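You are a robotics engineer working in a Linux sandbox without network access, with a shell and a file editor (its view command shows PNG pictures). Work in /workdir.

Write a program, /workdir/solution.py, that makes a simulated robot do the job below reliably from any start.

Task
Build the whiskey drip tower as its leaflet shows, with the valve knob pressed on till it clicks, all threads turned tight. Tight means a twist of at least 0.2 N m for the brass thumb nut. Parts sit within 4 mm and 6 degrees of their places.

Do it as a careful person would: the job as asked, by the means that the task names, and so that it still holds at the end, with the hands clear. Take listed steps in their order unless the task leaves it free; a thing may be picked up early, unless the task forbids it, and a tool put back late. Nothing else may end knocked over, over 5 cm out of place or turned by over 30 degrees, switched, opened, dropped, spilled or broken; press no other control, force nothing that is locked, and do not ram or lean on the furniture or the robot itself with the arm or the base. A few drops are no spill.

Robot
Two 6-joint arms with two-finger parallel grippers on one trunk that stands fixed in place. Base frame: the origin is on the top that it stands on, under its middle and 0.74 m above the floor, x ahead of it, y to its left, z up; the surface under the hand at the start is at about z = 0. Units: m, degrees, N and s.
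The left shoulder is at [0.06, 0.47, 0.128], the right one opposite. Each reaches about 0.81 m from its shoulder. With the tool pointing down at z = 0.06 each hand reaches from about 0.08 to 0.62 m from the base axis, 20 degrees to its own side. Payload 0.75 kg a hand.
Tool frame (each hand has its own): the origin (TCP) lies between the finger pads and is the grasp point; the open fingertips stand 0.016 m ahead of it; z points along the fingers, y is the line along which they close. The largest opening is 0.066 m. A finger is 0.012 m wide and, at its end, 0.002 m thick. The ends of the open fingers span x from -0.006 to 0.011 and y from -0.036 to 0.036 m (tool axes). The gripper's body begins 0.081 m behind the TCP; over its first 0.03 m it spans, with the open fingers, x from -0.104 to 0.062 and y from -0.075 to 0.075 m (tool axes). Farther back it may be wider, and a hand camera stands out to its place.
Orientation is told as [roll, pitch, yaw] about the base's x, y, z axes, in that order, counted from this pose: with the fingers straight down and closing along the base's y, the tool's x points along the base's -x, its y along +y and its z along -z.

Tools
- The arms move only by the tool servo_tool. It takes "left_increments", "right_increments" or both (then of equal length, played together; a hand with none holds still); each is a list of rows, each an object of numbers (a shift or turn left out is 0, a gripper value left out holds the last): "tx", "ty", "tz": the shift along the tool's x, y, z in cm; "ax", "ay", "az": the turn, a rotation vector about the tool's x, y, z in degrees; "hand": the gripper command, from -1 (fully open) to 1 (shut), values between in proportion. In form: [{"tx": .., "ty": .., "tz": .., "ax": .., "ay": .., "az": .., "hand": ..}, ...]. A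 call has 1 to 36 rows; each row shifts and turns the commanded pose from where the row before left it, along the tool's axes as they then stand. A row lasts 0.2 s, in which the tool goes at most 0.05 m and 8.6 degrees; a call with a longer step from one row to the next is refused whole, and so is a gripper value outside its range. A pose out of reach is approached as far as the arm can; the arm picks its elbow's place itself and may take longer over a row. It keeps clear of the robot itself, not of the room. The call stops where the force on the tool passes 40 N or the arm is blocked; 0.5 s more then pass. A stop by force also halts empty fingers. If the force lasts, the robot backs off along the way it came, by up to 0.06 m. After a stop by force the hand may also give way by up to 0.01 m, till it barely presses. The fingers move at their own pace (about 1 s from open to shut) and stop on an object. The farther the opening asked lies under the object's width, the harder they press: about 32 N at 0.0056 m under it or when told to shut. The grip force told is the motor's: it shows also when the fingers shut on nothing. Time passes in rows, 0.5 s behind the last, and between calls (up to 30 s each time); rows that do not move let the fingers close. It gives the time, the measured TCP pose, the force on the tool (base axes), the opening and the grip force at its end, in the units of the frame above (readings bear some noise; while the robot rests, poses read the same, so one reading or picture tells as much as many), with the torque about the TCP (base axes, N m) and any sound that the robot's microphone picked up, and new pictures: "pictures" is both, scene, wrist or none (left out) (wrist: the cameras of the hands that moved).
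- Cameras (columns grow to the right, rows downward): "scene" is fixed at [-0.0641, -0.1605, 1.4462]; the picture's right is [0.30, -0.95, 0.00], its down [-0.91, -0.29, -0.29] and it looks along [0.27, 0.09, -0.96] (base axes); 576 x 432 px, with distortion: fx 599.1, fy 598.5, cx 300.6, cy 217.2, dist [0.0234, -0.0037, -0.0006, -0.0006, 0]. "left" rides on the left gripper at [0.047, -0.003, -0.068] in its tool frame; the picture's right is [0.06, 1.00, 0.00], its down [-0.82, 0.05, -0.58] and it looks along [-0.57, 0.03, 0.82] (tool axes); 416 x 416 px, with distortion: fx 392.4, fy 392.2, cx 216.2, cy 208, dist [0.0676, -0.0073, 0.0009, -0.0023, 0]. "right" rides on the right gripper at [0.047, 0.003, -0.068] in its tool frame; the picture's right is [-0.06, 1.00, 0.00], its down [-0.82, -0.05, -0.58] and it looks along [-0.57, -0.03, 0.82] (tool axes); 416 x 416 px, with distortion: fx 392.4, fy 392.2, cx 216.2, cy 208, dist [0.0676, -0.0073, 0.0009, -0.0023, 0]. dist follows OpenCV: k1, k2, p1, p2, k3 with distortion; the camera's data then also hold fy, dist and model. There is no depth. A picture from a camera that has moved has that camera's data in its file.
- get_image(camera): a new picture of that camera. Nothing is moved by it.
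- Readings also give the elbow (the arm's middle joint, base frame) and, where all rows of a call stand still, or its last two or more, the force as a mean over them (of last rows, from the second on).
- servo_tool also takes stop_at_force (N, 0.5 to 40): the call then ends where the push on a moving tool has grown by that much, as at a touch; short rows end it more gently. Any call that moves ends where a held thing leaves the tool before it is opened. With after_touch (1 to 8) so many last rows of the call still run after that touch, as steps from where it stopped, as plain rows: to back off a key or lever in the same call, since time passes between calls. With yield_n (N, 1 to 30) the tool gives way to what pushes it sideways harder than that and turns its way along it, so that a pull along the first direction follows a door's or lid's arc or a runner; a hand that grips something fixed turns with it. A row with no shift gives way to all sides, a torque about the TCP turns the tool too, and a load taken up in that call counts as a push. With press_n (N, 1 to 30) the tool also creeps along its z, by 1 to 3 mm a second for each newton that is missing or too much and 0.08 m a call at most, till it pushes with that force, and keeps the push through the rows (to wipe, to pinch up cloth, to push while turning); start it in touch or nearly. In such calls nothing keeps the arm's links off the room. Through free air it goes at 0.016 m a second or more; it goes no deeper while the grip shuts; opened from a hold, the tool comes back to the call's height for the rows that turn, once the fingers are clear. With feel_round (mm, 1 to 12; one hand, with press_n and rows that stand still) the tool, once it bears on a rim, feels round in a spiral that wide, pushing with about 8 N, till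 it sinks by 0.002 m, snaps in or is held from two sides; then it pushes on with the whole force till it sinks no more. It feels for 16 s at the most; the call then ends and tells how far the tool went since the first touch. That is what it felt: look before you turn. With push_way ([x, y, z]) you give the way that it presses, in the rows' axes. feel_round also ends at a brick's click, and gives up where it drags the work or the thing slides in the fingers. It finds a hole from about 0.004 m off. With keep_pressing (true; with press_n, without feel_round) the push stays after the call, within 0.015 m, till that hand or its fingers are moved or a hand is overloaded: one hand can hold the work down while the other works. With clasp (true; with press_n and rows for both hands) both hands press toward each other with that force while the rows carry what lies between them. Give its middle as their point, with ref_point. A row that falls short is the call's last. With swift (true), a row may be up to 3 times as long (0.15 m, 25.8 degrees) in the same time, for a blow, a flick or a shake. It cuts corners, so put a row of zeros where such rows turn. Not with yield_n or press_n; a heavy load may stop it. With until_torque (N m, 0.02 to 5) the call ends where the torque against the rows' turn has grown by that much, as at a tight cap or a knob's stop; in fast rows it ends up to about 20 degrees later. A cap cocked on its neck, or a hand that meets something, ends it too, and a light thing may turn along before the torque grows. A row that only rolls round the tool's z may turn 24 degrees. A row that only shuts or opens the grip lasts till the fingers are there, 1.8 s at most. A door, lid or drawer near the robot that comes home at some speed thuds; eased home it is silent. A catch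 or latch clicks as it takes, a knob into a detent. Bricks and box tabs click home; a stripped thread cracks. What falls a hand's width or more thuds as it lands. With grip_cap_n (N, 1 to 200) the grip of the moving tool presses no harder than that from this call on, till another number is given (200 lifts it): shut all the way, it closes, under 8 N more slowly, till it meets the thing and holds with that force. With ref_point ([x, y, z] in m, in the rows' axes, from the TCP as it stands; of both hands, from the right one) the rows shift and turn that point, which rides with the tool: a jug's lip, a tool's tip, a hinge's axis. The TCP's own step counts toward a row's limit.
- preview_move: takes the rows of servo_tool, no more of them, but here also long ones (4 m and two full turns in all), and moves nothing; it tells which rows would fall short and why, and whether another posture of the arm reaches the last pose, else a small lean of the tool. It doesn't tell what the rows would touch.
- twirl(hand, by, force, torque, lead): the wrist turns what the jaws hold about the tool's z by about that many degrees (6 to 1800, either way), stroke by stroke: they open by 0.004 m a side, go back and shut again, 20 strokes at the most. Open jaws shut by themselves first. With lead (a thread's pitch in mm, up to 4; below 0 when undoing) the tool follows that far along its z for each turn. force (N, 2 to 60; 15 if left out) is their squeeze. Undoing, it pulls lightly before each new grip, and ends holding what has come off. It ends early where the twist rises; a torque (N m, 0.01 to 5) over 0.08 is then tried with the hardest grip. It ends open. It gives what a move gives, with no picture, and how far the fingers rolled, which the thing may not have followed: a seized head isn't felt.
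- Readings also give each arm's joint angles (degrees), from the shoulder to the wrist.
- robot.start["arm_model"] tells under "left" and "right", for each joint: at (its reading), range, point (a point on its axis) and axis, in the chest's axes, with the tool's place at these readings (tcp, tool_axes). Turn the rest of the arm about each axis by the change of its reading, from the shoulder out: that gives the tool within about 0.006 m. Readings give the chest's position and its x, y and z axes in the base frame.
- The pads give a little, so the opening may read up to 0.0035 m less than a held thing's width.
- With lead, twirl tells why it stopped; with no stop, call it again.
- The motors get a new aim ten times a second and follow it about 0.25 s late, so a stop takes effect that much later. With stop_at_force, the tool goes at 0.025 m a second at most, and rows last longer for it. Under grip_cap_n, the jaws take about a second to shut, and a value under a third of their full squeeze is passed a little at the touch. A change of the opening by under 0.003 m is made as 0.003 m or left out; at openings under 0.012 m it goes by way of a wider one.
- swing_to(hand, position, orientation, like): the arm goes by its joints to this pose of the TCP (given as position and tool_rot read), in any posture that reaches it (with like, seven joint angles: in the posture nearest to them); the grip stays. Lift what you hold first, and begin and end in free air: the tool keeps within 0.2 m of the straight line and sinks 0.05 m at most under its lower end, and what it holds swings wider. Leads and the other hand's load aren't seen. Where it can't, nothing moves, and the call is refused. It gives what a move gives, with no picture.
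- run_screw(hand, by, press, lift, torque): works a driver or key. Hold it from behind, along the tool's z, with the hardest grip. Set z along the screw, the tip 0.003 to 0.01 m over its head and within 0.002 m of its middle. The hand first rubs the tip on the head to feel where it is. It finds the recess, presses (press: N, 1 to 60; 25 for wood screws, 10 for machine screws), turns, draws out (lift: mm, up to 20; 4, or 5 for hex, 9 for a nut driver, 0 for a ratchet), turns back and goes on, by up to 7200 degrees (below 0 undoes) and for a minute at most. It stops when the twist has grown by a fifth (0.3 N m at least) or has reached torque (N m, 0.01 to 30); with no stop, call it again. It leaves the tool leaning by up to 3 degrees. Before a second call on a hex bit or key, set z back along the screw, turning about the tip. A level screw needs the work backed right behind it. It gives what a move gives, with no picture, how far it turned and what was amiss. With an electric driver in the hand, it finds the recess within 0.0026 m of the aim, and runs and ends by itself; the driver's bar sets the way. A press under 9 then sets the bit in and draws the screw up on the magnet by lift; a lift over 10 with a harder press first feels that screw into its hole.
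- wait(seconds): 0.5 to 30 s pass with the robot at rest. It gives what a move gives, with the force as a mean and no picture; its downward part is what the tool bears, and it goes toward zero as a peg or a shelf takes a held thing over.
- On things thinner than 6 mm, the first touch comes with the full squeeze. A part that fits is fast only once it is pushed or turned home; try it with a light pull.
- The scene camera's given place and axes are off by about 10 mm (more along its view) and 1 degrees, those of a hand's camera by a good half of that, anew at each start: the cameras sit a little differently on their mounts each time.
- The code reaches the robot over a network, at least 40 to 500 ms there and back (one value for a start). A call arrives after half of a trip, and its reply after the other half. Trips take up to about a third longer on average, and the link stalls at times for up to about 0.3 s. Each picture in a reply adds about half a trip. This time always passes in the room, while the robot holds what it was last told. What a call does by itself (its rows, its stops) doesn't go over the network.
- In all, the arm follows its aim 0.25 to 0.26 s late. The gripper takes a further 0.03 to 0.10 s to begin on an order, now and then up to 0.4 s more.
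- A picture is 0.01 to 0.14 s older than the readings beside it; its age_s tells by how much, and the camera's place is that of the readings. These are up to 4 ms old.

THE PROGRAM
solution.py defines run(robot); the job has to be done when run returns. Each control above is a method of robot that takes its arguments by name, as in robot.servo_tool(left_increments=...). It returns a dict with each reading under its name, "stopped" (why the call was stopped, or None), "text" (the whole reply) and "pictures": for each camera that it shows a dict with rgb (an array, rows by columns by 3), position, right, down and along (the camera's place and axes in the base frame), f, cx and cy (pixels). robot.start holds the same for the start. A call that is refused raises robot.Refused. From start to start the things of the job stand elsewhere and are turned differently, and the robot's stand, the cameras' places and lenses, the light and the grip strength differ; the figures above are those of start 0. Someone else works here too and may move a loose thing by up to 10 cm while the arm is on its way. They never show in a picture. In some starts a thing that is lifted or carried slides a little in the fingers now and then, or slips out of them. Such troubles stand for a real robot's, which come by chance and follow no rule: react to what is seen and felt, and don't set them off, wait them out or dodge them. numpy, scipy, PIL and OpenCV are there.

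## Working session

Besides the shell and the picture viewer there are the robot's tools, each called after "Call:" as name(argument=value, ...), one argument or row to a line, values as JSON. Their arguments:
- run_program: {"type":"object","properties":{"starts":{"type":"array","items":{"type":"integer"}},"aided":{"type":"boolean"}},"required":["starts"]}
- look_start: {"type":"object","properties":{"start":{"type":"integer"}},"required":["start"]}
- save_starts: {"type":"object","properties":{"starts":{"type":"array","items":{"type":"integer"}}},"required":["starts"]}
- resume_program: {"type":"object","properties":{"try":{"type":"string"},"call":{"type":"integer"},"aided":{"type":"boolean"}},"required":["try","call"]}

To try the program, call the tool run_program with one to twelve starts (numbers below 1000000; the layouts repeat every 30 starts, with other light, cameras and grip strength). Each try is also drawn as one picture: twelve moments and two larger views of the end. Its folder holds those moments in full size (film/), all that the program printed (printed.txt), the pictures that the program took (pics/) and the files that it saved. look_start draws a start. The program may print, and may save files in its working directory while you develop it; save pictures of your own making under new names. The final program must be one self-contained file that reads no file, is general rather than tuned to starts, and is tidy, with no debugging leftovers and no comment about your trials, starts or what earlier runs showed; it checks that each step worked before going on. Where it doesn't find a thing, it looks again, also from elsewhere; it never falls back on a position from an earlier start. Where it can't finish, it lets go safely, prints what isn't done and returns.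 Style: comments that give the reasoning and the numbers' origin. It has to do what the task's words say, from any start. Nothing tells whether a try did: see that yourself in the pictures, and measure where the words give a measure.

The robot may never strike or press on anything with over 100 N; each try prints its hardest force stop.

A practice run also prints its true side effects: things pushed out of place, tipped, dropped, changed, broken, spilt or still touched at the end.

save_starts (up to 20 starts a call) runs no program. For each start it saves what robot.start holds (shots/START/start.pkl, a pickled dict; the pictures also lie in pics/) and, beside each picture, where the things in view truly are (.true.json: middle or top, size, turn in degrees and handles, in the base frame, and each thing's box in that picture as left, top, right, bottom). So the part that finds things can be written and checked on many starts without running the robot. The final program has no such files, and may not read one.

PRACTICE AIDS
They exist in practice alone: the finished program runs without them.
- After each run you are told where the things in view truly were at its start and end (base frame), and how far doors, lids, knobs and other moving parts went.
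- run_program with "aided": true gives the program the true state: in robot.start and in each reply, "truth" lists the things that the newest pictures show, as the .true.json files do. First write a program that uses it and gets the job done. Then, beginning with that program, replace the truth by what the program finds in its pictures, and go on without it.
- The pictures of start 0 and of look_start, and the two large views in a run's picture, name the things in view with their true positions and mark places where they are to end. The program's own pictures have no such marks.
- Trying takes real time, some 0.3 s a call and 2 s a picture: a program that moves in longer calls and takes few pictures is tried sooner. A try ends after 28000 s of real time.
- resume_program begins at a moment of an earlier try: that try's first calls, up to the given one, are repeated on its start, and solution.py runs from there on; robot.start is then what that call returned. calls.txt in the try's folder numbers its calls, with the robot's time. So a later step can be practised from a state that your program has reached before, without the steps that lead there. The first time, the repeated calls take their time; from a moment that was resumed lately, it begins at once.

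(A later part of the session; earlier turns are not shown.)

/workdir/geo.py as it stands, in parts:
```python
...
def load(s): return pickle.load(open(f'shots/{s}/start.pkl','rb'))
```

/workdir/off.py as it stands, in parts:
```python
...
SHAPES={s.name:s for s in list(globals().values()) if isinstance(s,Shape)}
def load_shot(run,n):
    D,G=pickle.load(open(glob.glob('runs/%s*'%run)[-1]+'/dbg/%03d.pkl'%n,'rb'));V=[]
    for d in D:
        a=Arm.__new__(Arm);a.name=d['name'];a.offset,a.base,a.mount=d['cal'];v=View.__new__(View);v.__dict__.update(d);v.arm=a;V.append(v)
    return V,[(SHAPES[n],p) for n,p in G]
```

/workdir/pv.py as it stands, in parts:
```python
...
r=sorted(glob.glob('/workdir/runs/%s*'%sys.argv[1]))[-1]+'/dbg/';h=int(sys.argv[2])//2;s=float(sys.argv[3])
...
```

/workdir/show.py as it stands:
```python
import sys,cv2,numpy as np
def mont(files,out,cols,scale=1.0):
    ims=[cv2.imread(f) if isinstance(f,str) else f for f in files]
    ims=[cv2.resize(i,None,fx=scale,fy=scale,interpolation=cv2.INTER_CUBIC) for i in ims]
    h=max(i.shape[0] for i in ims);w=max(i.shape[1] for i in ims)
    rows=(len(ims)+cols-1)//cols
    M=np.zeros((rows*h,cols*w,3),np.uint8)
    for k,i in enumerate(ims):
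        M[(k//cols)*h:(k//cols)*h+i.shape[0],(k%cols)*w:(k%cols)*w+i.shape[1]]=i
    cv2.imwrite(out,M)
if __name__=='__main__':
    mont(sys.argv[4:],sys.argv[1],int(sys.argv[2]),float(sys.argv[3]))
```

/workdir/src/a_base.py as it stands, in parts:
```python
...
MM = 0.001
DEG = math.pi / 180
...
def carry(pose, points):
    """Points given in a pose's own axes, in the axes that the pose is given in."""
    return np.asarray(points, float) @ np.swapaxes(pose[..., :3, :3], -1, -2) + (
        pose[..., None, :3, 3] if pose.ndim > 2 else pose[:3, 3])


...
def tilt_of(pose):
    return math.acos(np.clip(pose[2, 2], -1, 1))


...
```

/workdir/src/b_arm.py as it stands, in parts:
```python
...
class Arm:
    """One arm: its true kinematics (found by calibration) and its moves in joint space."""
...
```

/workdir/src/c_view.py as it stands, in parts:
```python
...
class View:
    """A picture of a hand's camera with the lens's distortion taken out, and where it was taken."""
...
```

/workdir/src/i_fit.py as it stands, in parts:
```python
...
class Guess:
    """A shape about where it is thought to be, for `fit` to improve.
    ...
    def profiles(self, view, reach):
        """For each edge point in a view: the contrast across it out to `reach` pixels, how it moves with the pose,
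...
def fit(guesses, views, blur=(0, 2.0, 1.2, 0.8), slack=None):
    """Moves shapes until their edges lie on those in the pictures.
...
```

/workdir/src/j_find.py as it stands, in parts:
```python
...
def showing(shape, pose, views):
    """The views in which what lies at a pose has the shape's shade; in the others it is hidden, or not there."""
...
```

```bash
cd /workdir; cat dev.py; cat job_drop.py; cat ck.py; cat ds.py; nproc; free -g
```

```text
import pickle,sys,time,os,glob
_f=open('log.txt','w')
def say(*a): print(*a,file=_f,flush=True)
np.set_printoptions(precision=2,suppress=True,linewidth=220)
def extra(r): return ' | '.join(l for l in r['text'].split('\n') if not l.startswith(('t:','left','right','chest','stops so','head pan')))[:400]
CAP=11000
def note(r):
    if time.time()-T0>CAP: raise RuntimeError('time cap')
    if r.get('stopped') or extra(r): say('      !! t=%.0f'%r['t'],r.get('stopped') or '',extra(r))
T0=time.time();VIEWS=[];_n=[0]
def vplain(v): return dict({k:x for k,x in v.__dict__.items() if k in('focal','centre','size','rgb','joints','opening','tool','pose')},name=v.arm.name,told=v.arm.told_mount,cal=(v.arm.offset,v.arm.base,v.arm.mount))
def vdump(v,tag=''):
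    with open('later.pkl' if tag else 'views.pkls','ab') as f: pickle.dump(dict(vplain(v),tag=tag),f)
def wrap(angle): return (angle + math.pi) % (2 * math.pi) - math.pi
def vsave(f='later.pkl'):
    if VIEWS: pickle.dump([dict(vplain(v),tag=t) for v,t in VIEWS],open(f,'wb'))
def shot(tag,views,guesses,point=None):
    _n[0]+=1;ims=[];os.makedirs('dbg',exist_ok=True)
    for v in views:
        im=cv2.resize(v.rgb[...,::-1],None,fx=2,fy=2,interpolation=cv2.INTER_CUBIC)
        for g,col in zip(guesses,((0,255,0),(255,0,255),(255,255,0))):
            p,_,d=g.shape.edges(carry(inverse(g.pose),v.eye));p=carry(g.pose,p[d])
            if g.focus: p=p[length(p-g.focus[0])<g.focus[1]]
            uv=v.project(p)
            for x,y in uv[v.clear_at(uv)]: cv2.circle(im,(int(2*x+1),int(2*y+1)),1,col,-1)
        c=np.clip(2*v.project(carry(guesses[0].pose,guesses[0].shape.middle) if point is None else point),250,582)
        ims.append(cv2.getRectSubPix(im,(500,500),tuple(map(float,c))))
    if ims: cv2.imwrite('dbg/%03d_%s.jpg'%(_n[0],tag),np.hstack(ims))
    say('      [%d]'%_n[0])
    pickle.dump(([vplain(v) for v in views],[(g.shape.name,g.pose) for g in guesses]),open('dbg/%03d.pkl'%_n[0],'wb'))
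SHAPES={s.name:s for s in globals().values() if isinstance(s,Shape)}
class _P(pickle.Pickler):
    def persistent_id(self,o): return o.name if isinstance(o,Shape) else STEPS.index(o) if isinstance(o,Step) else 'LINK' if isinstance(o,Link) else None
def keep(b,tag,**extra):
    t=b.link.reading['t'];_P(open('ck_%s_%.1f.pkl'%(tag,t),'wb')).dump((b,extra));tag=='hover' or say('== keep',tag,t,'cpu %.0f real %.0f'%(time.process_time(),time.time()-T0),rss())
def restore(robot,file=None):
    link=Link(robot);s=os.getcwd().split('_start')[-1]
    class U(pickle.Unpickler):
        def persistent_load(self,k): return link if k=='LINK' else STEPS[k] if isinstance(k,int) else SHAPES[k]
        def find_class(self,m,n): return globals()[n] if n in globals() and m.startswith('<') else super().find_class(m,n)
    dt=lambda x:round(abs(float(x.split('_')[-1][:-4])-robot.start['t']),1)
    f=[x for x in glob.glob('../*_start%s/ck_*.pkl'%s) if dt(x)<4];f=sorted(x for x in f if dt(x)==min(map(dt,f)));say('t',robot.start['t'])
    f=[file] if file else [x for x in f if 'trouble' not in x] or f
    if f:
        say('restore',f[-1]);b,x=U(open(f[-1],'rb')).load()
        if not hasattr(b.room,'pegs'): b.room.pegs=[b.room.fixed.pop()]
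        if not hasattr(b,'placed'):
            del b.step
            b.marks=[];b.secured=set();b.placed={};V=[]
            for st in STEPS:
                for p in b.room.parts:
                    if p.fitted and p.shape is st.shape and length(p.pose[:3,3]-b.seat_of(st)[:3,3])<.01: b.placed[st]=p
            for d in pickle.load(open(os.path.dirname(f[-1])+'/views.pkl','rb')):
                v=View.__new__(View);v.__dict__.update(d);v.arm=b.arms[d['name']=='right'];V.append(v)
            b.learn_slab(V)
        for k,v in dict(failed=[],shaken=False,plan=None,weighed=set()).items(): b.__dict__.setdefault(k,v)
        return b,x
TRACK=[]
def track(a):
    r=a.link.reading;TRACK.append((r['t'],a.name,a.aim.copy(),a.joints,a.force,np.array(r[a.name+'_moment']),a.load.shape.name if a.load else None))
LAST=20
def run(robot):
    import types
    m=sys.modules.setdefault(__name__,types.ModuleType(__name__));m.__dict__.update({k:v for k,v in globals().items() if isinstance(v,type)})
    try: run1(robot)
    except Exception:
        import traceback;say(traceback.format_exc())
    vsave();pickle.dump(TRACK,open('track.pkl','wb'));say('END t=%.0f real %.0f'%(TRACK[-1][0] if TRACK else 0,time.time()-T0))
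LAST=20
def run(robot):
    import types
    m=sys.modules.setdefault(__name__,types.ModuleType(__name__));m.__dict__.update({k:v for k,v in globals().items() if isinstance(v,type)})
    try: run1(robot)
    except Exception:
        import traceback;say(traceback.format_exc())
    say('END t=%.0f real %.0f'%(TRACK[-1][0] if TRACK else 0,time.time()-T0))
TRUE=[]
def look2(self):
    r=self.link.robot.get_image(camera=self.name);picture=r["pictures"][self.name]
    t=r.get('truth');TRUE.append(t['things'] if isinstance(t,dict) and 'things' in t else t)
    return View(picture,self,self.finer_joints(told_camera(picture)@inverse(self.told_mount)))
Arm.look=look2
def truth_of(b,part,near):
    nm={'black valve knob':'valve knob'}.get(part.shape.name,part.shape.name);c={}
    for T in TRUE:
        for t in T or []:
            if t['name']==nm and 'centre' in t and all(length(p.middle-t['centre'])>.012 for p in b.room.parts if p is not part and p.shape is part.shape): c[tuple(t['centre'])]=t
    return min(c.values(),key=lambda t:length(t['centre']-near),default=None)
def run1(robot):
    n=int(os.getcwd().split('_start')[-1]);rng=np.random.default_rng(n)
    b=Builder(robot);b.survey();vsave('views.pkl');VIEWS.clear();keep(b,'done');say('truth form',str(TRUE[-1])[:300])
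    shapes=[NUT,NUT,KNOB,LID,SPREADER,VALVE,FILTER,BASKET,SHORT,LONG,FLASK,JAR,TANK,DECK]
    done=set()
    for k in rng.permutation(len(shapes))[:COUNT]:
        sh=shapes[k];step=[s for s in STEPS if s.shape is sh][0];say('STEP',k,sh.name,'t=%.0f'%b.link.reading['t']);b.failed=[]
        try:
            b.clear_away()
            hide=[p for p in b.loose(sh) if p in done]
            b.loose=lambda s:[p for p in b.room.parts if p.shape is s and not p.fitted and p not in hide]
            plan=b.choose(step);part,arm=plan.part,plan.arm;done.add(part)
            if not b.pick(plan): say('  NOPICK');b.room.parts.remove(part) if part.astray else 0;continue
            start=part.middle
            arm.glide(raised(arm.tool,rng.uniform(.032,.045)))
            for i in range(30):
                m=carry(arm.tool@arm.hold,sh.middle);ang=rng.uniform(*((25,80) if sh in STUBBY else (3,10) if sh is DECK else (12,40)))*DEG*(1-i/40)
                goal=frame(m+np.r_[rng.normal(size=2)*.008,0])@nudge(np.r_[0,0,0,ang*turn(2,rng.uniform(0,7))[:,0]])@frame(-m)@arm.tool;path=arm.straight(goal)
                if arm.in_range(path).all() and abs(path[-1]-arm.joints).max()<1.6 and b.room.gaps(arm,path,load_balls=sh.balls(arm.hold)).min()>.004: arm.glide(goal);break
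            p=arm.tool@arm.hold
            rows=[dict(zip(('tx','ty','tz'),map(float,.3*UP@arm.tool[:3,:3])),hand=float(np.clip(1-2*(arm.grasp.width+.003)/OPEN,-1,1)))]*4
            b.link.call('servo_tool',**{arm.name+'_increments':rows});arm.stay();arm.load=None
            part.pose=frame(p[:3,3]*(1,1,0));part.astray=True;arm.grip(min(OPEN,arm.grasp.width+.008));b.withdraw(arm);b.park(arm)
            TRUE.clear();around=part.middle;a=min(b.arms,key=lambda a:length(a.shoulder-around))
            b.room.unseen=[drum(frame(around*(1,1,0)),.14,0,sh.height+DECK_REST)]
            V=b.overview(a,[around[:2]+.07*turn(2,x)[:2,0] for x in np.arange(5)*72*DEG]);b.room.unseen=[]
            t=truth_of(b,part,around)
            if t is None:
                F=find_parts([sh],V,resting_places(b.room,around[:2]-.15,around[:2]+.16),b.room.known())
                if F: t=dict(centre=list(F[0].middle.round(4)),tilt=round(tilt_of(F[0].pose)/DEG),foot_top_z=None,yaw=0)
            say('  DROP',sh.name,start/MM,t and (t['centre'],t['tilt'],t['foot_top_z']))
            if t is None:
                del b.loose;keep(b,'drop%d'%k,V=[vplain(v) for v in V],W=[],truth=t,part=part,around=around);b.room.parts.remove(part);continue
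            c=np.array(t['centre']);part.pose=frame(c)@frame(-sh.middle)
            if b.nearer_arm(c) is not a: b.park(a);a=b.nearer_arm(c)
            W=b.watch(a,c,[part],(.17,.22,.3),(35,50,70));TRUE[:-len(W)]=[];t=truth_of(b,part,c) or t;c=np.array(t['centre'])
            U=W+views_of(V,c,3)
            R=[turn(2,h*DEG)@turn(1,x*DEG) for h in range(0,360,12 if t['tilt']%178>2 else 360) for x in {t['tilt']}] if sh.round else [turn(2,h*DEG)@turn(1,t['tilt']*DEG)@turn(2,(t['yaw']-h)*DEG) for h in range(0,360,30)]
            g=max((fit([Guess(sh,frame(c,r)@frame(-sh.middle),2*MM,4*DEG)],U)[0] for r in R),key=lambda g:g.score)
            if t['foot_top_z'] is None: g=best_lie(sh,g.pose,U,2*MM)
            say('  true fit %.2f tilt %.0f'%(g.score,tilt_of(g.pose)/DEG),(carry(g.pose,sh.middle)-c)/MM);shot('true',U,[g])
            part.pose,part.astray=settled(sh,g.pose),False
            del b.loose;keep(b,'drop%d'%k,V=[vplain(v) for v in V],W=[vplain(v) for v in W],truth=t,part=part,around=around)
            b.loose=lambda s:[part]
            for i in range(4 if tilt_of(part.pose)>6*DEG else 0):
                b.clear_away();plan=b.choose(step);arm=plan.arm
                say('  plan',plan.part.shape.name.split()[-1],arm.name,'lean',plan.grasp.lean,'w',plan.grasp.width/MM,'cost %.1f'%plan.cost,'' if plan.place.final else ('RELAY',plan.place.pose[:3,3]/MM,round(tilt_of(plan.place.pose)/DEG)))
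                if not b.pick(plan):
                    say('  MOVED',part.astray)
                    if part.astray: break
                    continue
                arm.glide(raised(arm.tool,b.lift_for(plan.part,arm.tool@arm.hold)))
                if plan.place.final:
                    b.bring(arm,plan.place,True);say('  GOOD');b.set_aside(arm);break
                b.put_down(arm,plan.place)
                if part.astray:
                    b.study(part);say('  after relay',part.astray,truth_of(b,part,part.middle))
                    if part.astray: break
        except Trouble as e:
            say('  TROUBLE',e);b.__dict__.pop('loose',0);keep(b,'trouble')
            for i in range(2):
                with contextlib.suppress(Trouble): b.calm(step);break
            if any(a.load for a in b.arms): break
        b.__dict__.pop('loose',0);b.room.unseen=[]
COUNT=9
from off import *
import __main__
class FakeLink:
    reading={}
def ck(run,tag,i=-1):
    f=sorted(glob.glob('/workdir/runs/%s/ck_%s_*'%(run,tag)),key=lambda f:float(f.split('_')[-1][:-4]))[i]
    class U(pickle.Unpickler):
        def persistent_load(self,k): return FakeLink() if k=='LINK' else STEPS[k] if isinstance(k,int) else SHAPES[k]
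        def find_class(self,m,n): return getattr(sys.modules['off'],n) if m.startswith('<') else super().find_class(m,n)
    Arm.joints=property(lambda s:s.aim);Arm.width=property(lambda s:s.opening)
    b,x=U(open(f,'rb')).load()
    for k,v in dict(failed=[],shaken=False,plan=None,weighed=set()).items(): b.__dict__.setdefault(k,v)
    return b,x
import glob,re,sys
for d in sorted(glob.glob('runs/%s_*'%sys.argv[1])):
    L=open(d+'/log.txt').read();o=[]
    for blk in L.split('\nSTEP ')[1:]:
        k=blk.split()[0];name=blk.split(' t=')[0].split()[-1];m=re.search(r'true fit (\S+) tilt (\d+)',blk);ev=''
        for l in blk.split('\n'):
            if l.startswith('  plan'): ev+=' R%s'%l.split(',')[-1].strip(' )') if 'RELAY' in l else ' F%s'%l.split('cost ')[1].strip()
            elif l.startswith(('  GOOD','  MOVED','  NOPICK','  TROUBLE','  after')): ev+=' '+l.strip()[:60].replace('TROUBLE','!')
            elif 'Error' in l: ev+=' '+l[:80]
        if not m or int(m[2])>6 or ev: o.append('%s:%s t%s%s'%(k,name,m[2] if m else '?',ev))
    print(d[9:],' | '.join(o))
2
               total        used        free      shared  buff/cache   available
Mem:               3           0           2           0           0           3
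Swap:              0           0           0
```

```bash
cd /workdir; python3 ds.py 049 | cut -c1-200; cat off.py; cat t47.py; cat t56.py
```

```text
start10 10:flask t55 F0.8 GOOD | 11:jar t34 F2.4 GOOD | 12:tank t90 F0.1 GOOD | 2:knob t? ! the right arm cannot go on | 4:spreader t8 F0.7 ! the right arm was stopped: stopped in row 4 (right h | 9:s
start11 2:knob t? NOPICK | 12:tank t82 F0.3 GOOD | 6:filter t18 F0.4 GOOD | 9:spacer t90 R90 MOVED False R90 MOVED False R90 MOVED False R90 | 1:nut t47 F0.2 GOOD ! the load cannot be put down
start12 6:filter t104 F2.0 ! the right arm was stopped: stopped in row 4 (right h | 1:nut t? | 9:spacer t90 ! no grasp suits the long black spacer | 7:basket t76 F0.9 GOOD | 5:rod t91 F19.7 MOVED True
start14 5:rod t91 F13.0 MOVED True | 12:tank t35 F0.1 GOOD | 7:basket t90 F1.8 GOOD | 9:spacer t90 F3.8 MOVED False F3.9 MOVED False F4.1 MOVED False F4.0 MOVED False | 6:filter t105 F4.0 GOOD ! the l
start16 5:rod t88 F3.7 GOOD | 11:jar t34 F2.0 GOOD ! the load cannot be put down
start18 7:basket t90 F2.7 GOOD | 5:rod t88 F13.8 GOOD | 12:tank t35 F0.2 GOOD | 8:spacer t90 ! no grasp suits the short copper spacer | 6:filter t105 R90 F0.4 ! the right arm was stopped: stopped in r
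start19 8:spacer t88 R90 ! no free way for the right arm | 10:flask t91 F2.2 GOOD | 5:rod t90 F4.2 GOOD | 2:knob t89 F0.3 GOOD ! the load cannot be put down
start2 2:knob t? NOPICK | 12:tank t90 F0.1 ! the right arm was stopped: stopped in row 1 (right h | 6:filter t104 R90 F3.4 GOOD ! the load cannot be put down
start3 10:flask t90 F1.3 GOOD | 9:spacer t90 ! no grasp suits the long black spacer | 12:tank t90 F2.0 GOOD | 7:basket t90 F2.0 GOOD
start4 1:nut t? ! the left arm was stopped: stopped in row 4 (left han | 2:knob t90 F0.5 MOVED False F0.6 MOVED False F0.6 MOVED False F0.5 MOVED False | 7:basket t87 R90 F1.9 GOOD | 9:spacer t90 F3.6
start5 9:spacer t90 R0 F17.1 GOOD | 3:lid t? ! the right arm cannot follow a straight way | 10:flask t91 ! no grasp suits the catch flask | 1:nut t? NOPICK | 11:jar t35 F3.2 GOOD ! the load cannot be 
start8 0:nut t? | 7:basket t90 F2.5 GOOD | 1:nut t? ! the grasp chosen does not suit the brass thumb nut a | 12:tank t90 F0.4 GOOD
# offline helpers: rebuild arms and views from a dump
import glob,pickle,time,sys
for _f in sorted(glob.glob('/workdir/src/[a-y]_*.py')): exec(compile(open(_f).read(),_f,'exec'))
from show import mont
np.set_printoptions(precision=2,suppress=True,linewidth=220)
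def many(f):
    f=open(f,'rb');D=[]
    while f.peek(): D.append(pickle.load(f))
    return D
def load_views(run,file='views.pkls'):
    D=pickle.load(open(run+'/views.pkl','rb')) if glob.glob(run+'/views.pkl') else many(run+'/'+file);arms={};V=[]
    for d in D:
        if d['name'] not in arms:
            a=Arm.__new__(Arm);a.name=d['name'];a.side=1. if a.name=='right' else -1.;a.shoulder=np.array([.06,-.47*a.side,.128]);a.offset=np.zeros(6);a.base=np.eye(4);a.told_mount=a.mount=d['told'];a.load=None;a.opening=OPEN;arms[a.name]=a
        v=View.__new__(View);v.__dict__.update(d);v.arm=arms[d['name']];V.append(v)
        if 'cal' in d: v.arm.offset,v.arm.base,v.arm.mount=d['cal']
    return arms,V
def bgr(v,s=1): return cv2.resize(v.rgb[...,::-1],None,fx=s,fy=s,interpolation=cv2.INTER_CUBIC)
def overlay(v,shape,pose,s=3,h=None,col=(0,255,0),im=None):
    p,_,d=shape.edges(carry(inverse(pose),v.eye));uv=v.project(carry(pose,p))
    im=bgr(v,s) if im is None else im
    for (x,y),k,c in zip(uv,d,v.clear_at(uv)):
        if c: cv2.circle(im,(int((x+.5)*s),int((y+.5)*s)),1,col if k else (255,0,255),-1)
    if h is None: return im
    c=(v.project(carry(pose,shape.middle))+.5)*s
    return cv2.getRectSubPix(im,(h,h),tuple(map(float,c)))
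def ortho(V,z,p=1.5):
    x,y=np.meshgrid(np.arange(-50,850,p),np.arange(-700,700,p),indexing='ij');P=np.stack([x,y,0*x+z],-1)[::-1,::-1]*MM;acc=0;w=0
    for v in V:
        uv=v.project(P);m=v.clear_at(uv)*unit(v.eye-P)[...,2]**8
        acc=acc+m[...,None]*sample(v.rgb,uv)[...,::-1];w=w+m
    im=(acc/(w[...,None]+1e-9)).astype(np.uint8)
    for yy in range(-600,601,100):
        for xx in range(0,801,100): cv2.circle(im,(int((700-yy)/p),int((850-xx)/p)),2,(255,0,0),-1)
    return im
def say(*a): LOUD and print(*a)
LOUD=False
def shot(*a): pass
SHAPES={s.name:s for s in list(globals().values()) if isinstance(s,Shape)}
def load_shot(run,n):
    D,G=pickle.load(open(glob.glob('runs/%s*'%run)[-1]+'/dbg/%03d.pkl'%n,'rb'));V=[]
    for d in D:
        a=Arm.__new__(Arm);a.name=d['name'];a.offset,a.base,a.mount=d['cal'];v=View.__new__(View);v.__dict__.update(d);v.arm=a;V.append(v)
    return V,[(SHAPES[n],p) for n,p in G]
from ck import *
out={}
for r in sys.argv[2:]:
    b,_=ck(r,'done',0);arms,V=load_views('runs/'+r);old=b.room.parts;b.room.parts=[b.foot];t=time.time()
    if r[:3]=='040':
        for a in b.arms: x=arms[a.name];x.offset,x.base,x.mount=a.offset,a.base,a.mount
        for v in V: v.place()
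    import off;L=[];off.say=lambda *a:L.append(a)
    F=find_parts(KIT+[STAND]*2,V,resting_places(b.room),b.room.known())
    miss=collections.Counter(KIT)-collections.Counter(p.shape for p in F);o=''
    for p,l in zip(F,L):
        d=min([length(q.middle-p.middle) for q in old if q.shape is p.shape],default=0);s=float(l[-1].split()[-1])
        if d>2.5*MM and p.shape is not STAND or s<.56 or tilt_of(p.pose)>20*DEG: o+=' | %s %s t%.0f s%.2f d%.0f'%(p.shape.name.split()[-1],(p.middle/MM).round(),tilt_of(p.pose)/DEG,s,d/MM)
    print(r,'%.0fs'%(time.time()-t),[m.name for m in miss],o,flush=True);out[r]=[(p.shape.name,p.pose) for p in F]
pickle.dump(out,open(sys.argv[1],'wb'))
from ck import *
import off
r='047_start128';ar,V=load_views('runs/'+r,'later.pkl');b,_=ck(r,'trouble',0);tag=V[0].tag;W=[v for v in V if v.tag==tag];off.say=print
for s in KIT[4:]+[VALVE]: print(s.name,len(rests(s,True)[0]),end='; ')
t=time.time();c=np.array([.49,-.27]);find_parts([VALVE],W,resting_places(b.room,c-.15,c+.16),[p for p in b.room.known() if p.shape is not VALVE]);print(tag,len(W),time.time()-t)
m=np.array([.469,-.235,.021]);near=views_of(W,m,8);s,p=best_match(VALVE,True,np.r_[m[:2],.004],near);print(s,carry(p,VALVE.middle),tilt_of(p)/DEG,len(near),len(showing(VALVE,p,near)))
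def shades(shape,pose,views):
    inner=carry(pose, shape.middle + 0.7 * (shape.skin - shape.middle))
    for view in views:
        pixels = view.project(inner);pixels = pixels[view.clear_at(pixels)]
        if len(pixels):
            red, green, blue = (sample(view.soft, pixels[None])[0] - view.wood).T
            print('   ',np.median([(red + green + blue) / 3, red - blue, green - (red + blue) / 2], 1))
shades(VALVE,p,near);g=best_lie(VALVE,p,near,3*MM);print(g.score,tilt_of(g.pose)/DEG);shades(VALVE,g.pose,near)
cv2.imwrite('v/a.png',np.vstack([np.hstack([overlay(v,VALVE,x,1.3,200) for v in near]) for x in (p,g.pose)]))
```

```bash
cd /workdir; cp -r src src_bak8; cat > t57.py <<'EOF'
from off import *
import os
R=[]
for run in sorted(glob.glob('runs/04[679]_*')):
    for f in sorted(glob.glob(run+'/dbg/*_refit.jpg')):
        n=int(os.path.basename(f)[:3]);V,G=load_shot(run[5:]+'/../'+run[5:],n) if 0 else (None,None)
        D,G=pickle.load(open(run+'/dbg/%03d.pkl'%n,'rb'));sh=SHAPES[G[0][0]];R.append((run[5:],n,sh.name,len(D),round(tilt_of(G[0][1])/DEG)))
pickle.dump(R,open('t57.pkl','wb'))
for name in sorted({r[2] for r in R}):
    for k in (1,2,3,4):
        t=[r[4] for r in R if r[2]==name and r[3]==k]
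        if t: print(name,k,len(t),'big:',[(r[0],r[1],r[4]) for r in R if r[2]==name and r[3]==k and r[4]>6 and SHAPES[name] in STUBBY])
EOF
python3 t57.py | cut -c1-420; cat pv.py
```

```text
amber whiskey tank 1 40 big: []
amber whiskey tank 2 34 big: []
black valve knob 1 36 big: [('046_start114', 171, 17), ('046_start114', 173, 92), ('046_start115', 174, 87), ('047_start145', 21, 94), ('047_start145', 24, 92), ('047_start145', 186, 93), ('049_start10', 34, 8), ('049_start19', 30, 94), ('049_start2', 1, 89), ('049_start4', 15, 92), ('049_start4', 17, 91), ('049_start4', 19, 91), ('049_start4', 21, 91)]
black valve knob 2 28 big: [('046_start114', 172, 91), ('046_start114', 174, 93), ('047_start145', 22, 95), ('047_start145', 187, 93), ('049_start19', 31, 93)]
black valve knob 3 5 big: [('049_start2', 2, 88), ('049_start4', 16, 93), ('049_start4', 18, 93), ('049_start4', 20, 93), ('049_start4', 22, 93)]
brass thumb nut 1 96 big: [('046_start117', 139, 94), ('046_start123', 96, 7), ('046_start124', 126, 82), ('046_start124', 127, 90), ('046_start124', 128, 87), ('046_start135', 76, 7), ('046_start136', 130, 178), ('046_start136', 131, 178), ('046_start136', 134, 90), ('046_start136', 135, 88), ('046_start136', 136, 91), ('047_start120', 71, 14), ('047_start120', 107, 10), ('047_start128', 135, 16), ('047_start132', 1
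brass thumb nut 2 82 big: [('046_start123', 97, 9), ('046_start136', 132, 179), ('046_start136', 137, 91), ('047_start132', 108, 46), ('047_start147', 76, 51), ('049_start11', 36, 46), ('049_start12', 36, 179), ('049_start12', 39, 84), ('049_start3', 30, 10)]
brass thumb nut 3 4 big: [('049_start12', 34, 179)]
catch flask 1 50 big: []
catch flask 2 41 big: []
clear spice jar 1 36 big: []
clear spice jar 2 34 big: []
drip spreader 1 54 big: [('046_start118', 51, 12), ('046_start134', 43, 12), ('046_start142', 45, 11), ('047_start126', 55, 61), ('047_start126', 56, 57), ('047_start126', 58, 81), ('047_start126', 60, 38), ('047_start126', 61, 83), ('047_start126', 63, 43), ('047_start126', 71, 21), ('047_start126', 72, 60), ('047_start126', 74, 43), ('047_start126', 77, 37), ('047_start126', 79, 49), ('047_start126', 84, 58), ('047
drip spreader 2 83 big: [('046_start118', 52, 13), ('046_start134', 44, 12), ('046_start142', 46, 11), ('047_start126', 54, 179), ('047_start126', 57, 54), ('047_start126', 59, 80), ('047_start126', 62, 85), ('047_start126', 65, 179), ('047_start126', 66, 76), ('047_start126', 75, 179), ('047_start126', 76, 44), ('047_start126', 81, 179), ('047_start126', 82, 45), ('047_start126', 83, 54), ('047_start126', 91, 179), 
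drip spreader 3 11 big: [('047_start126', 64, 44), ('047_start126', 73, 33), ('047_start126', 78, 38), ('047_start126', 80, 55), ('047_start126', 86, 67), ('047_start126', 96, 55), ('047_start126', 110, 26), ('047_start126', 125, 28), ('047_start126', 127, 31), ('047_start126', 147, 67), ('047_start126', 149, 90)]
long black spacer 1 94 big: []
long black spacer 2 79 big: []
long black spacer 3 11 big: []
short copper spacer 1 79 big: []
short copper spacer 2 76 big: []
spice basket 1 46 big: []
spice basket 2 39 big: []
stem filter 1 39 big: []
stem filter 2 36 big: []
tank lid 1 24 big: [('046_start119', 161, 14), ('047_start129', 181, 13)]
tank lid 2 24 big: [('046_start119', 162, 15), ('047_start129', 182, 14)]
valve rod 1 36 big: []
valve rod 2 38 big: []
walnut tower deck 1 62 big: []
walnut tower deck 2 57 big: []
# pv.py run crop scale n...: rows of debug shots, cropped about their middles
import cv2,numpy as np,glob,sys
r=sorted(glob.glob('/workdir/runs/%s*'%sys.argv[1]))[-1]+'/dbg/';h=int(sys.argv[2])//2;s=float(sys.argv[3])
rows=[]
for n in sys.argv[4:]:
    row=[]
    for k in n.split('+'):
        im=cv2.imread(glob.glob(r+'%03d_*.jpg'%int(k))[0]);row+=[im[250-h:250+h,500*i+250-h:500*i+250+h] for i in range(im.shape[1]//500)]
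    rows.append(cv2.resize(np.hstack(row),None,fx=s,fy=s,interpolation=cv2.INTER_CUBIC))
w=max(x.shape[1] for x in rows)
cv2.imwrite('/workdir/v/a.png',np.vstack([np.pad(x,((0,0),(0,w-x.shape[1]),(0,0))) for x in rows]))
```

```bash
cd /workdir; python3 pv.py 049_start4 300 0.9 14 15+16 17+18; cp v/a.png v/b.png; python3 pv.py 049_start2 300 0.9 1+2; grep -n -A14 "STEP 2 " runs/049_start2/log.txt | cut -c1-200; grep -A22 "DROP black" runs/049_start4/log.txt | cut -c1-200 | grep -v '^      '
```

```text
27:STEP 2 black valve knob t=195
28-   refit [-5.38  6.32  8.78] z 9.8 tilt 89.1 score 0.81 0.81
29-      [1]
30-   refit [-1.08  0.29  1.48] z 11.2 tilt 88.3 score 0.86 0.85
31-      [2]
32-  NOPICK
33-STEP 12 amber whiskey tank t=236
34-   refit [-0.44 -0.33  0.31] z -0.6 tilt 0.2 score 0.57 0.58
35-      [3]
36-   refit [0.45 0.19 0.55] z -0.0 tilt 0.2 score 0.59 0.61
37-      [4]
38-      arrive [1.09 0.31 0.63]
39-      arrive [-0.56  0.23 -0.37]
40-      go_on [-1.02  0.9   1.42] F [-0.1  1.1  1.6]
41-   gripped 56.9 32.6 [ 1.22 -0.9  -1.61]
  DROP black valve knob [ 206.49 -363.32    9.56] ([np.float64(0.1796), np.float64(-0.3244), np.float64(0.0093)], 178, None)
  true fit 0.79 tilt 90 [-0.37  0.58  1.87]
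== keep drop2 623.6 cpu 54 real 762 ['334', '295']
  plan knob right lean 44 w 22.0 cost 0.5 
   refit [ 11.97 -10.04   1.21] z 12.4 tilt 91.7 score 0.68 0.67
   refit [-12.41  10.52  -1.42] z 11.0 tilt 93.5 score 0.69 0.57
  MOVED False
  plan knob right lean 50 w 22.0 cost 0.6 
   refit [11.63 -9.92  0.68] z 11.7 tilt 90.9 score 0.69 0.68
   refit [-11.75   9.82  -0.49] z 11.2 tilt 92.8 score 0.70 0.57
  MOVED False
  plan knob right lean 50 w 22.0 cost 0.6 
   refit [12.04 -9.85  0.6 ] z 11.8 tilt 90.6 score 0.67 0.67
   refit [-11.93   9.88  -0.53] z 11.2 tilt 93.3 score 0.69 0.57
  MOVED False
  plan knob right lean 50 w 22.0 cost 0.5 
```

View /workdir/v/a.png

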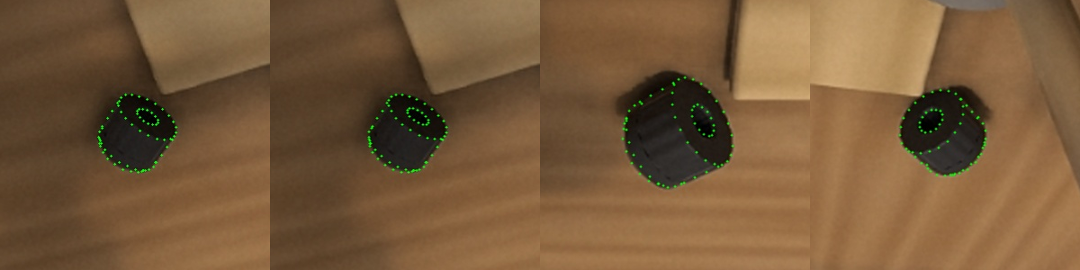

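View /workdir/v/b.png

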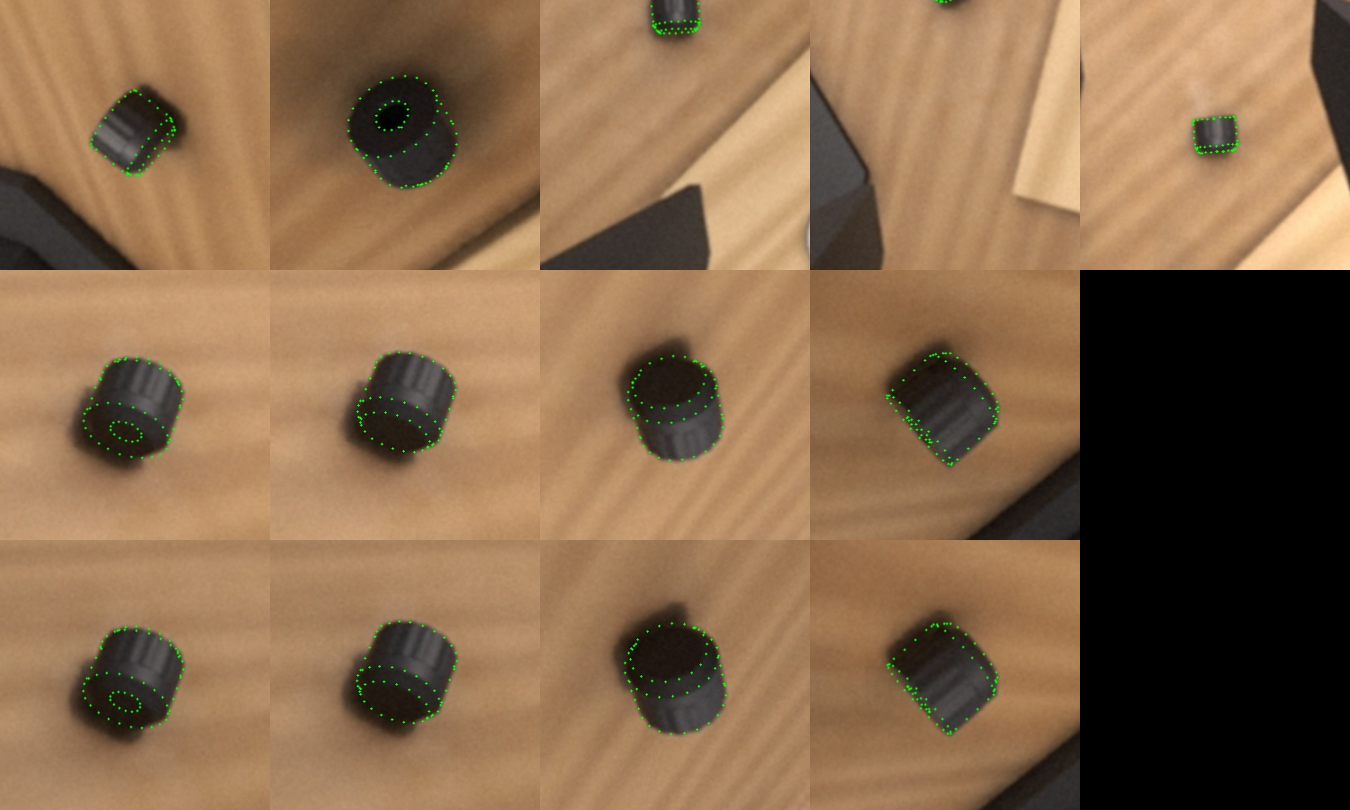

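```bash
cd /workdir; cat t54.py; python3 t54.py 2>&1 | tail -30; ls runs/047_start126 | head -40 | tr '\n' ' '; python3 pv.py 047_start126 360 0.75 54+55 56+57 64
```

```text
from ck import *
b,_=ck('047_start126','done',0);arms,V=load_views('runs/047_start126')
m=np.array([.2885,-.3095,.016]);near=views_of(V,m,8)
s,p=best_match(SPREADER,(0,13),np.r_[m[:2],.004],near[:5]);print(s,p[:3,3],tilt_of(p)/DEG)
sh=showing(SPREADER,p,near)[:6];print(len(sh))
g=fit([Guess(SPREADER,p,3*MM,8*DEG)],sh,(0,2,1.2,.8))[0];print(g.score,g.hits,g.pose[:3,3],tilt_of(g.pose)/DEG)
h=best_lie(SPREADER,p,sh,3*MM);print(h.score,h.hits,h.pose[:3,3],tilt_of(h.pose)/DEG)
cv2.imwrite('v/a.png',np.vstack([np.hstack([overlay(v,SPREADER,x.pose,2,170) for v in sh]) for x in (g,h)]))
Traceback (most recent call last):
  File "/workdir/t54.py", line 4, in <module>
    s,p=best_match(SPREADER,(0,13),np.r_[m[:2],.004],near[:5]);print(s,p[:3,3],tilt_of(p)/DEG)
        ~~~~~~~~~~^^^^^^^^^^^^^^^^^^^^^^^^^^^^^^^^^^^^^^^^^^^^
  File "/workdir/src/j_find.py", line 98, in best_match
    rotations, heights = rests(shape, tipped)
                         ~~~~~^^^^^^^^^^^^^^^
  File "/workdir/src/j_find.py", line 31, in rests
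    tilts = tilts[(tilts >= 20 * tipped) & (tilts <= (90 if shape in (SHORT, LONG) else 180))] * DEG
                   ^^^^^^^^^^^^^^^^^^^^
ValueError: operands could not be broadcast together with shapes (13,) (40,) 
calls.txt ck_done0_292.1.pkl ck_done1_393.5.pkl ck_done2_479.6.pkl ck_done3_584.5.pkl ck_done4_666.7.pkl ck_done5_773.0.pkl ck_done6_854.4.pkl ck_done7_1187.2.pkl ck_done_202.2.pkl ck_trouble_1067.0.pkl ck_trouble_1688.9.pkl ck_trouble_1780.0.pkl ck_trouble_2369.2.pkl ck_trouble_2401.3.pkl ck_trouble_2670.7.pkl ck_trouble_2893.1.pkl ck_trouble_3303.7.pkl ck_trouble_4063.9.pkl dbg film film.png later.pkl log.txt pics printed.txt solution.py track.pkl views.pkls 
```

View /workdir/v/a.png

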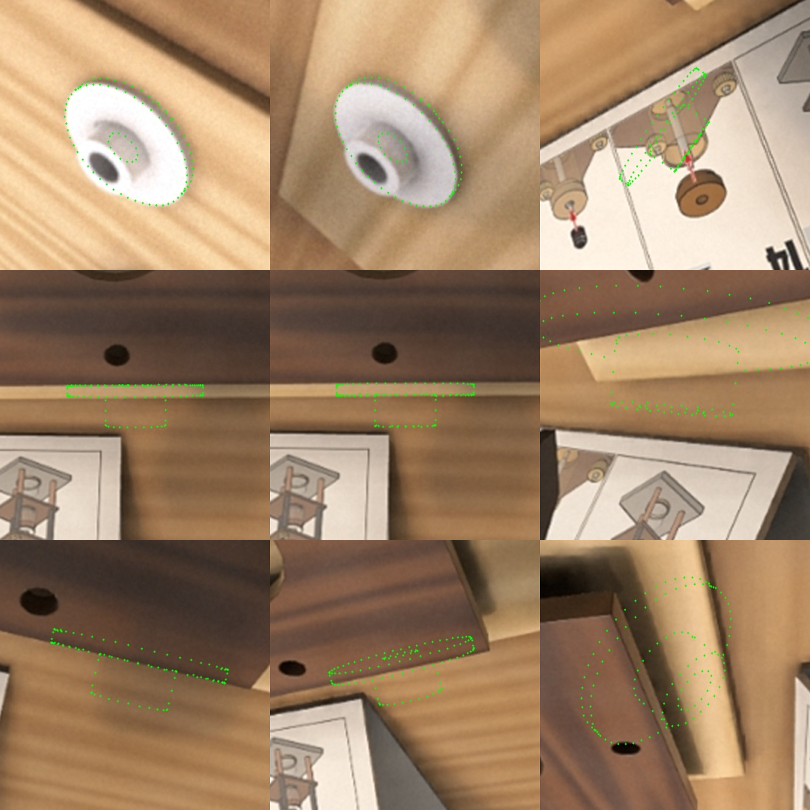

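```bash
cd /workdir; cat > t58.py <<'EOF'
from off import *
import os
def ls(run,n):
    D,G=pickle.load(open(run+'/dbg/%03d.pkl'%n,'rb'));V=[]
    for d in D:
        a=Arm.__new__(Arm);a.name=d['name'];a.offset,a.base,a.mount=d['cal'];v=View.__new__(View);v.__dict__.update(d);v.arm=a;V.append(v)
    return V,[(SHAPES[n],p) for n,p in G]
R=[]
if __name__=='__main__':
  for run in sorted(glob.glob('runs/04[679]_*')):
    for f in sorted(glob.glob(run+'/dbg/*.jpg')):
        n=int(os.path.basename(f)[:3]);tag=f[:-4].split('_')[-1]
        if tag not in('refit','inspect','true'): continue
        V,G=ls(run,n);sh,p=G[0];V=V[:2] if tag=='true' else V;P=[]
        for v in V:
            g=fit([Guess(sh,p,.7*MM,DEG)],[v],(1.2,.8))[0];pr=g.profiles(v,12)
            if pr: P.append((g.score,pr[0].astype(np.float16),pr[2],len(showing(sh,g.pose,[v]))))
        R.append((run[5:],n,tag,sh.name,round(tilt_of(p)/DEG),carry(p,sh.middle),P))
  pickle.dump(R,open('t58.pkl','wb'))
EOF
time python3 t58.py; cat > t59.py <<'EOF'
import pickle,numpy as np
from scipy import ndimage
R=pickle.load(open('t58.pkl','rb'))
def st(P):
    o=[]
    for s,c,w,sh in P:
        c=ndimage.maximum_filter1d(c.astype(float),5,axis=1)[w==1]
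        r=c[:,c.shape[1]//2]/(np.median(c,1)+.01);o.append(np.clip((r-1.3)/1.4,0,1))
    return o
def pc(x): return ' '.join('%.2f'%v for v in np.percentile(x,(0,3,10,50)))
for tag in('inspect','true','refit'):
  for name in sorted({r[3] for r in R}):
    Q=[r for r in R if r[3]==name and r[2]==tag and r[6]]
    if not Q: continue
    bad=lambda r:(r[0],name.split()[-1]) in(('047_start126','spreader'),('047_start128','rod'),('047_start129','flask'),('047_start127','flask'))
    T=[r for r in Q if not bad(r)];j=lambda r:np.concatenate(st(r[6])).mean();sc=lambda r:np.mean([p[0] for p in r[6]])
    print(tag,name[-12:],len(T),'score',pc([sc(r) for r in T]),'| out',pc([j(r) for r in T]),'shade %.2f'%np.mean([p[3] for r in T for p in r[6]]),[(r[0][:3]+r[0][9:],r[1]) for r in sorted(T,key=j)[:2]])
    B=[r for r in Q if bad(r)]
    if B: print('    ??',' '.join('%s:%d/%d %.2f %.2f %d;'%(r[0][-3:],r[1],len(r[6]),sc(r),j(r),sum(p[3] for p in r[6])) for r in B if len(r[6])>1)[:1100])
EOF
python3 t59.py
```

```text
inspect whiskey tank 18 score 0.52 0.52 0.54 0.59 | out 0.36 0.41 0.50 0.64 shade 0.16 [('047154', 163), ('046136', 166)]
inspect k valve knob 19 score 0.45 0.47 0.51 0.59 | out 0.66 0.69 0.72 0.77 shade 0.57 [('047120', 190), ('047140', 185)]
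inspect ss thumb nut 63 score 0.55 0.60 0.62 0.67 | out 0.51 0.54 0.61 0.71 shade 0.98 [('047129', 86), ('047129', 138)]
inspect catch flask 22 score 0.40 0.40 0.42 0.52 | out 0.26 0.33 0.38 0.53 shade 0.96 [('046142', 7), ('046135', 5)]
    ?? 129:15/2 0.44 0.13 2;
inspect ar spice jar 24 score 0.25 0.29 0.39 0.47 | out 0.30 0.30 0.31 0.37 shade 0.58 [('046119', 30), ('047132', 32)]
inspect rip spreader 23 score 0.44 0.49 0.54 0.71 | out 0.61 0.62 0.68 0.77 shade 0.93 [('047165', 53), ('046116', 47)]
    ?? 126:87/2 0.40 0.26 1; 126:137/2 0.44 0.29 1;
inspect black spacer 68 score 0.53 0.57 0.64 0.76 | out 0.15 0.30 0.37 0.71 shade 0.98 [('046115', 62), ('047154', 58)]
inspect opper spacer 71 score 0.17 0.47 0.60 0.71 | out 0.05 0.36 0.41 0.53 shade 0.46 [('046136', 10), ('047147', 21)]
inspect spice basket 27 score 0.37 0.37 0.57 0.61 | out 0.20 0.21 0.45 0.59 shade 0.08 [('047126', 45), ('047126', 46)]
inspect stem filter 30 score 0.48 0.55 0.61 0.79 | out 0.49 0.50 0.60 0.79 shade 1.00 [('046118', 40), ('046118', 41)]
inspect tank lid 18 score 0.58 0.60 0.61 0.68 | out 0.71 0.71 0.71 0.80 shade 0.94 [('047132', 188), ('046134', 166)]
inspect valve rod 18 score 0.57 0.57 0.59 0.67 | out 0.43 0.44 0.46 0.56 shade 0.61 [('047132', 183), ('046116', 158)]
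    ?? 128:184/2 0.24 0.19 2;
inspect t tower deck 46 score 0.28 0.68 0.74 0.79 | out 0.19 0.64 0.72 0.81 shade 0.11 [('046124', 66), ('047129', 36)]
true whiskey tank 8 score 0.51 0.52 0.53 0.58 | out 0.57 0.59 0.62 0.68 shade 0.06 [('0493', 20), ('04914', 8)]
true k valve knob 5 score 0.70 0.70 0.70 0.72 | out 0.71 0.72 0.76 0.83 shade 1.00 [('0494', 14), ('0495', 28)]
true ss thumb nut 8 score 0.42 0.47 0.58 0.72 | out 0.24 0.31 0.46 0.71 shade 1.00 [('04912', 32), ('0493', 31)]
true catch flask 7 score 0.37 0.37 0.39 0.41 | out 0.25 0.26 0.30 0.47 shade 1.00 [('0494', 8), ('04914', 16)]
true ar spice jar 6 score 0.44 0.44 0.44 0.50 | out 0.38 0.39 0.40 0.54 shade 1.00 [('0498', 3), ('04912', 42)]
true rip spreader 6 score 0.76 0.76 0.76 0.78 | out 0.70 0.70 0.71 0.77 shade 1.00 [('04910', 38), ('0493', 34)]
true black spacer 7 score 0.56 0.56 0.56 0.66 | out 0.45 0.47 0.52 0.61 shade 0.93 [('0493', 11), ('0495', 3)]
true opper spacer 4 score 0.57 0.57 0.58 0.68 | out 0.48 0.49 0.52 0.66 shade 0.75 [('04919', 3), ('04918', 33)]
true spice basket 8 score 0.67 0.68 0.71 0.75 | out 0.48 0.49 0.53 0.70 shade 0.75 [('0493', 37), ('0494', 25)]
true stem filter 6 score 0.62 0.63 0.66 0.74 | out 0.48 0.51 0.57 0.73 shade 0.83 [('04912', 3), ('04914', 44)]
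true tank lid 3 score 0.70 0.70 0.71 0.71 | out 0.60 0.60 0.60 0.63 shade 1.00 [('04910', 25), ('04914', 27)]
true valve rod 5 score 0.47 0.49 0.53 0.68 | out 0.32 0.34 0.38 0.54 shade 0.90 [('04912', 27), ('04918', 14)]
true t tower deck 4 score 0.47 0.48 0.51 0.65 | out 0.31 0.33 0.37 0.62 shade 0.75 [('0494', 53), ('0495', 25)]
refit whiskey tank 73 score 0.51 0.54 0.56 0.60 | out 0.42 0.46 0.53 0.68 shade 0.25 [('046135', 157), ('0493', 21)]
refit k valve knob 69 score 0.41 0.60 0.64 0.73 | out 0.49 0.58 0.66 0.83 shade 0.97 [('046114', 173), ('04911', 2)]
refit ss thumb nut 182 score 0.00 0.44 0.72 0.76 | out 0.00 0.30 0.65 0.79 shade 0.96 [('046124', 126), ('04912', 38)]
refit catch flask 72 score 0.08 0.15 0.39 0.49 | out 0.06 0.10 0.30 0.51 shade 0.94 [('046134', 1), ('046118', 1)]
    ?? 127:2/2 0.55 0.55 1; 127:22/2 0.41 0.65 2; 127:24/2 0.43 0.67 2; 127:26/2 0.41 0.66 2; 127:28/2 0.42 0.64 2; 127:30/2 0.42 0.67 2; 129:2/2 0.45 0.67 2; 129:14/2 0.39 0.09 2;
refit ar spice jar 70 score 0.37 0.38 0.40 0.52 | out 0.31 0.37 0.41 0.52 shade 0.82 [('047132', 27), ('047132', 28)]
refit rip spreader 58 score 0.67 0.70 0.72 0.78 | out 0.69 0.72 0.73 0.81 shade 1.00 [('047132', 46), ('0493', 32)]
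    ?? 126:54/2 0.62 0.62 2; 126:57/2 0.39 0.40 1; 126:59/2 0.41 0.20 0; 126:62/2 0.36 0.20 0; 126:64/3 0.29 0.26 1; 126:65/2 0.64 0.62 2; 126:66/2 0.27 0.21 1; 126:73/3 0.46 0.14 3; 126:75/2 0.64 0.62 2; 126:76/2 0.52 0.18 2; 126:78/3 0.43 0.38 3; 126:80/3 0.51 0.38 3; 126:81/2 0.63 0.61 2; 126:82/2 0.53 0.16 2; 126:83/2 0.62 0.39 2; 126:86/3 0.36 0.12 1; 126:91/2 0.64 0.62 2; 126:92/2 0.52 0.17 2; 126:93/2 0.63 0.42 2; 126:94/2 0.36 0.31 2; 126:96/3 0.53 0.53 3; 126:98/2 0.64 0.60 2; 126:99/2 0.48 0.14 2; 126:100/2 0.58 0.40 2; 126:101/2 0.49 0.46 2; 126:102/2 0.59 0.71 2; 126:103/2 0.63 0.62 2; 126:104/2 0.52 0.16 2; 126:105/2 0.63 0.41 2; 126:106/2 0.50 0.48 2; 126:107/2 0.39 0.44 2; 126:108/2 0.44 0.46 2; 126:110/3 0.52 0.14 3; 126:111/2 0.63 0.61 2; 126:112/2 0.51 0.13 2; 126:113/2 0.63 0.43 2; 126:114/2 0.44 0.29 2; 126:115/2 0.39 0.41 2; 126:116/2 0.47 0.48 2; 126:117/2 0.63 0.62 2; 126:118/2 0.52 0.16 2; 126:119/2 0.64 0.42 2; 126:120/2 0.34 0.33 2; 126:121/2 0.43 0.47 2; 126:122/2 0.51 0.21 1; 126:123/2 0.47 0.45 2; 126:125/3 0.53 0.12 3; 126:127/3 0.51 0.11 3; 126:128/2 0.64 0.61
refit black spacer 184 score 0.70 0.74 0.77 0.83 | out 0.64 0.69 0.75 0.88 shade 0.98 [('04914', 32), ('04914', 34)]
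refit opper spacer 155 score 0.67 0.73 0.75 0.80 | out 0.54 0.65 0.74 0.82 shade 0.90 [('04919', 5), ('04919', 4)]
refit spice basket 85 score 0.44 0.60 0.67 0.77 | out 0.37 0.50 0.67 0.80 shade 0.54 [('047126', 48), ('0494', 29)]
refit stem filter 75 score 0.51 0.68 0.70 0.75 | out 0.43 0.54 0.59 0.82 shade 0.95 [('04918', 41), ('047126', 33)]
refit tank lid 48 score 0.43 0.54 0.67 0.75 | out 0.34 0.48 0.52 0.67 shade 0.99 [('046136', 173), ('047147', 180)]
refit valve rod 63 score 0.41 0.49 0.61 0.69 | out 0.25 0.33 0.40 0.59 shade 0.95 [('04912', 29), ('04912', 28)]
    ?? 128:178/2 0.67 0.56 2; 128:179/2 0.23 0.03 2; 128:181/2 0.42 0.24 2; 128:183/2 0.48 0.17 1; 128:186/2 0.18 0.16 2; 128:187/2 0.19 0.17 2; 128:188/2 0.20 0.17 1; 128:189/2 0.21 0.16 2;
refit t tower deck 119 score 0.71 0.75 0.78 0.84 | out 0.52 0.57 0.63 0.75 shade 0.70 [('046118', 74), ('047147', 65)]
real	0m21.082s
user	0m18.484s
sys	0m1.547s
```

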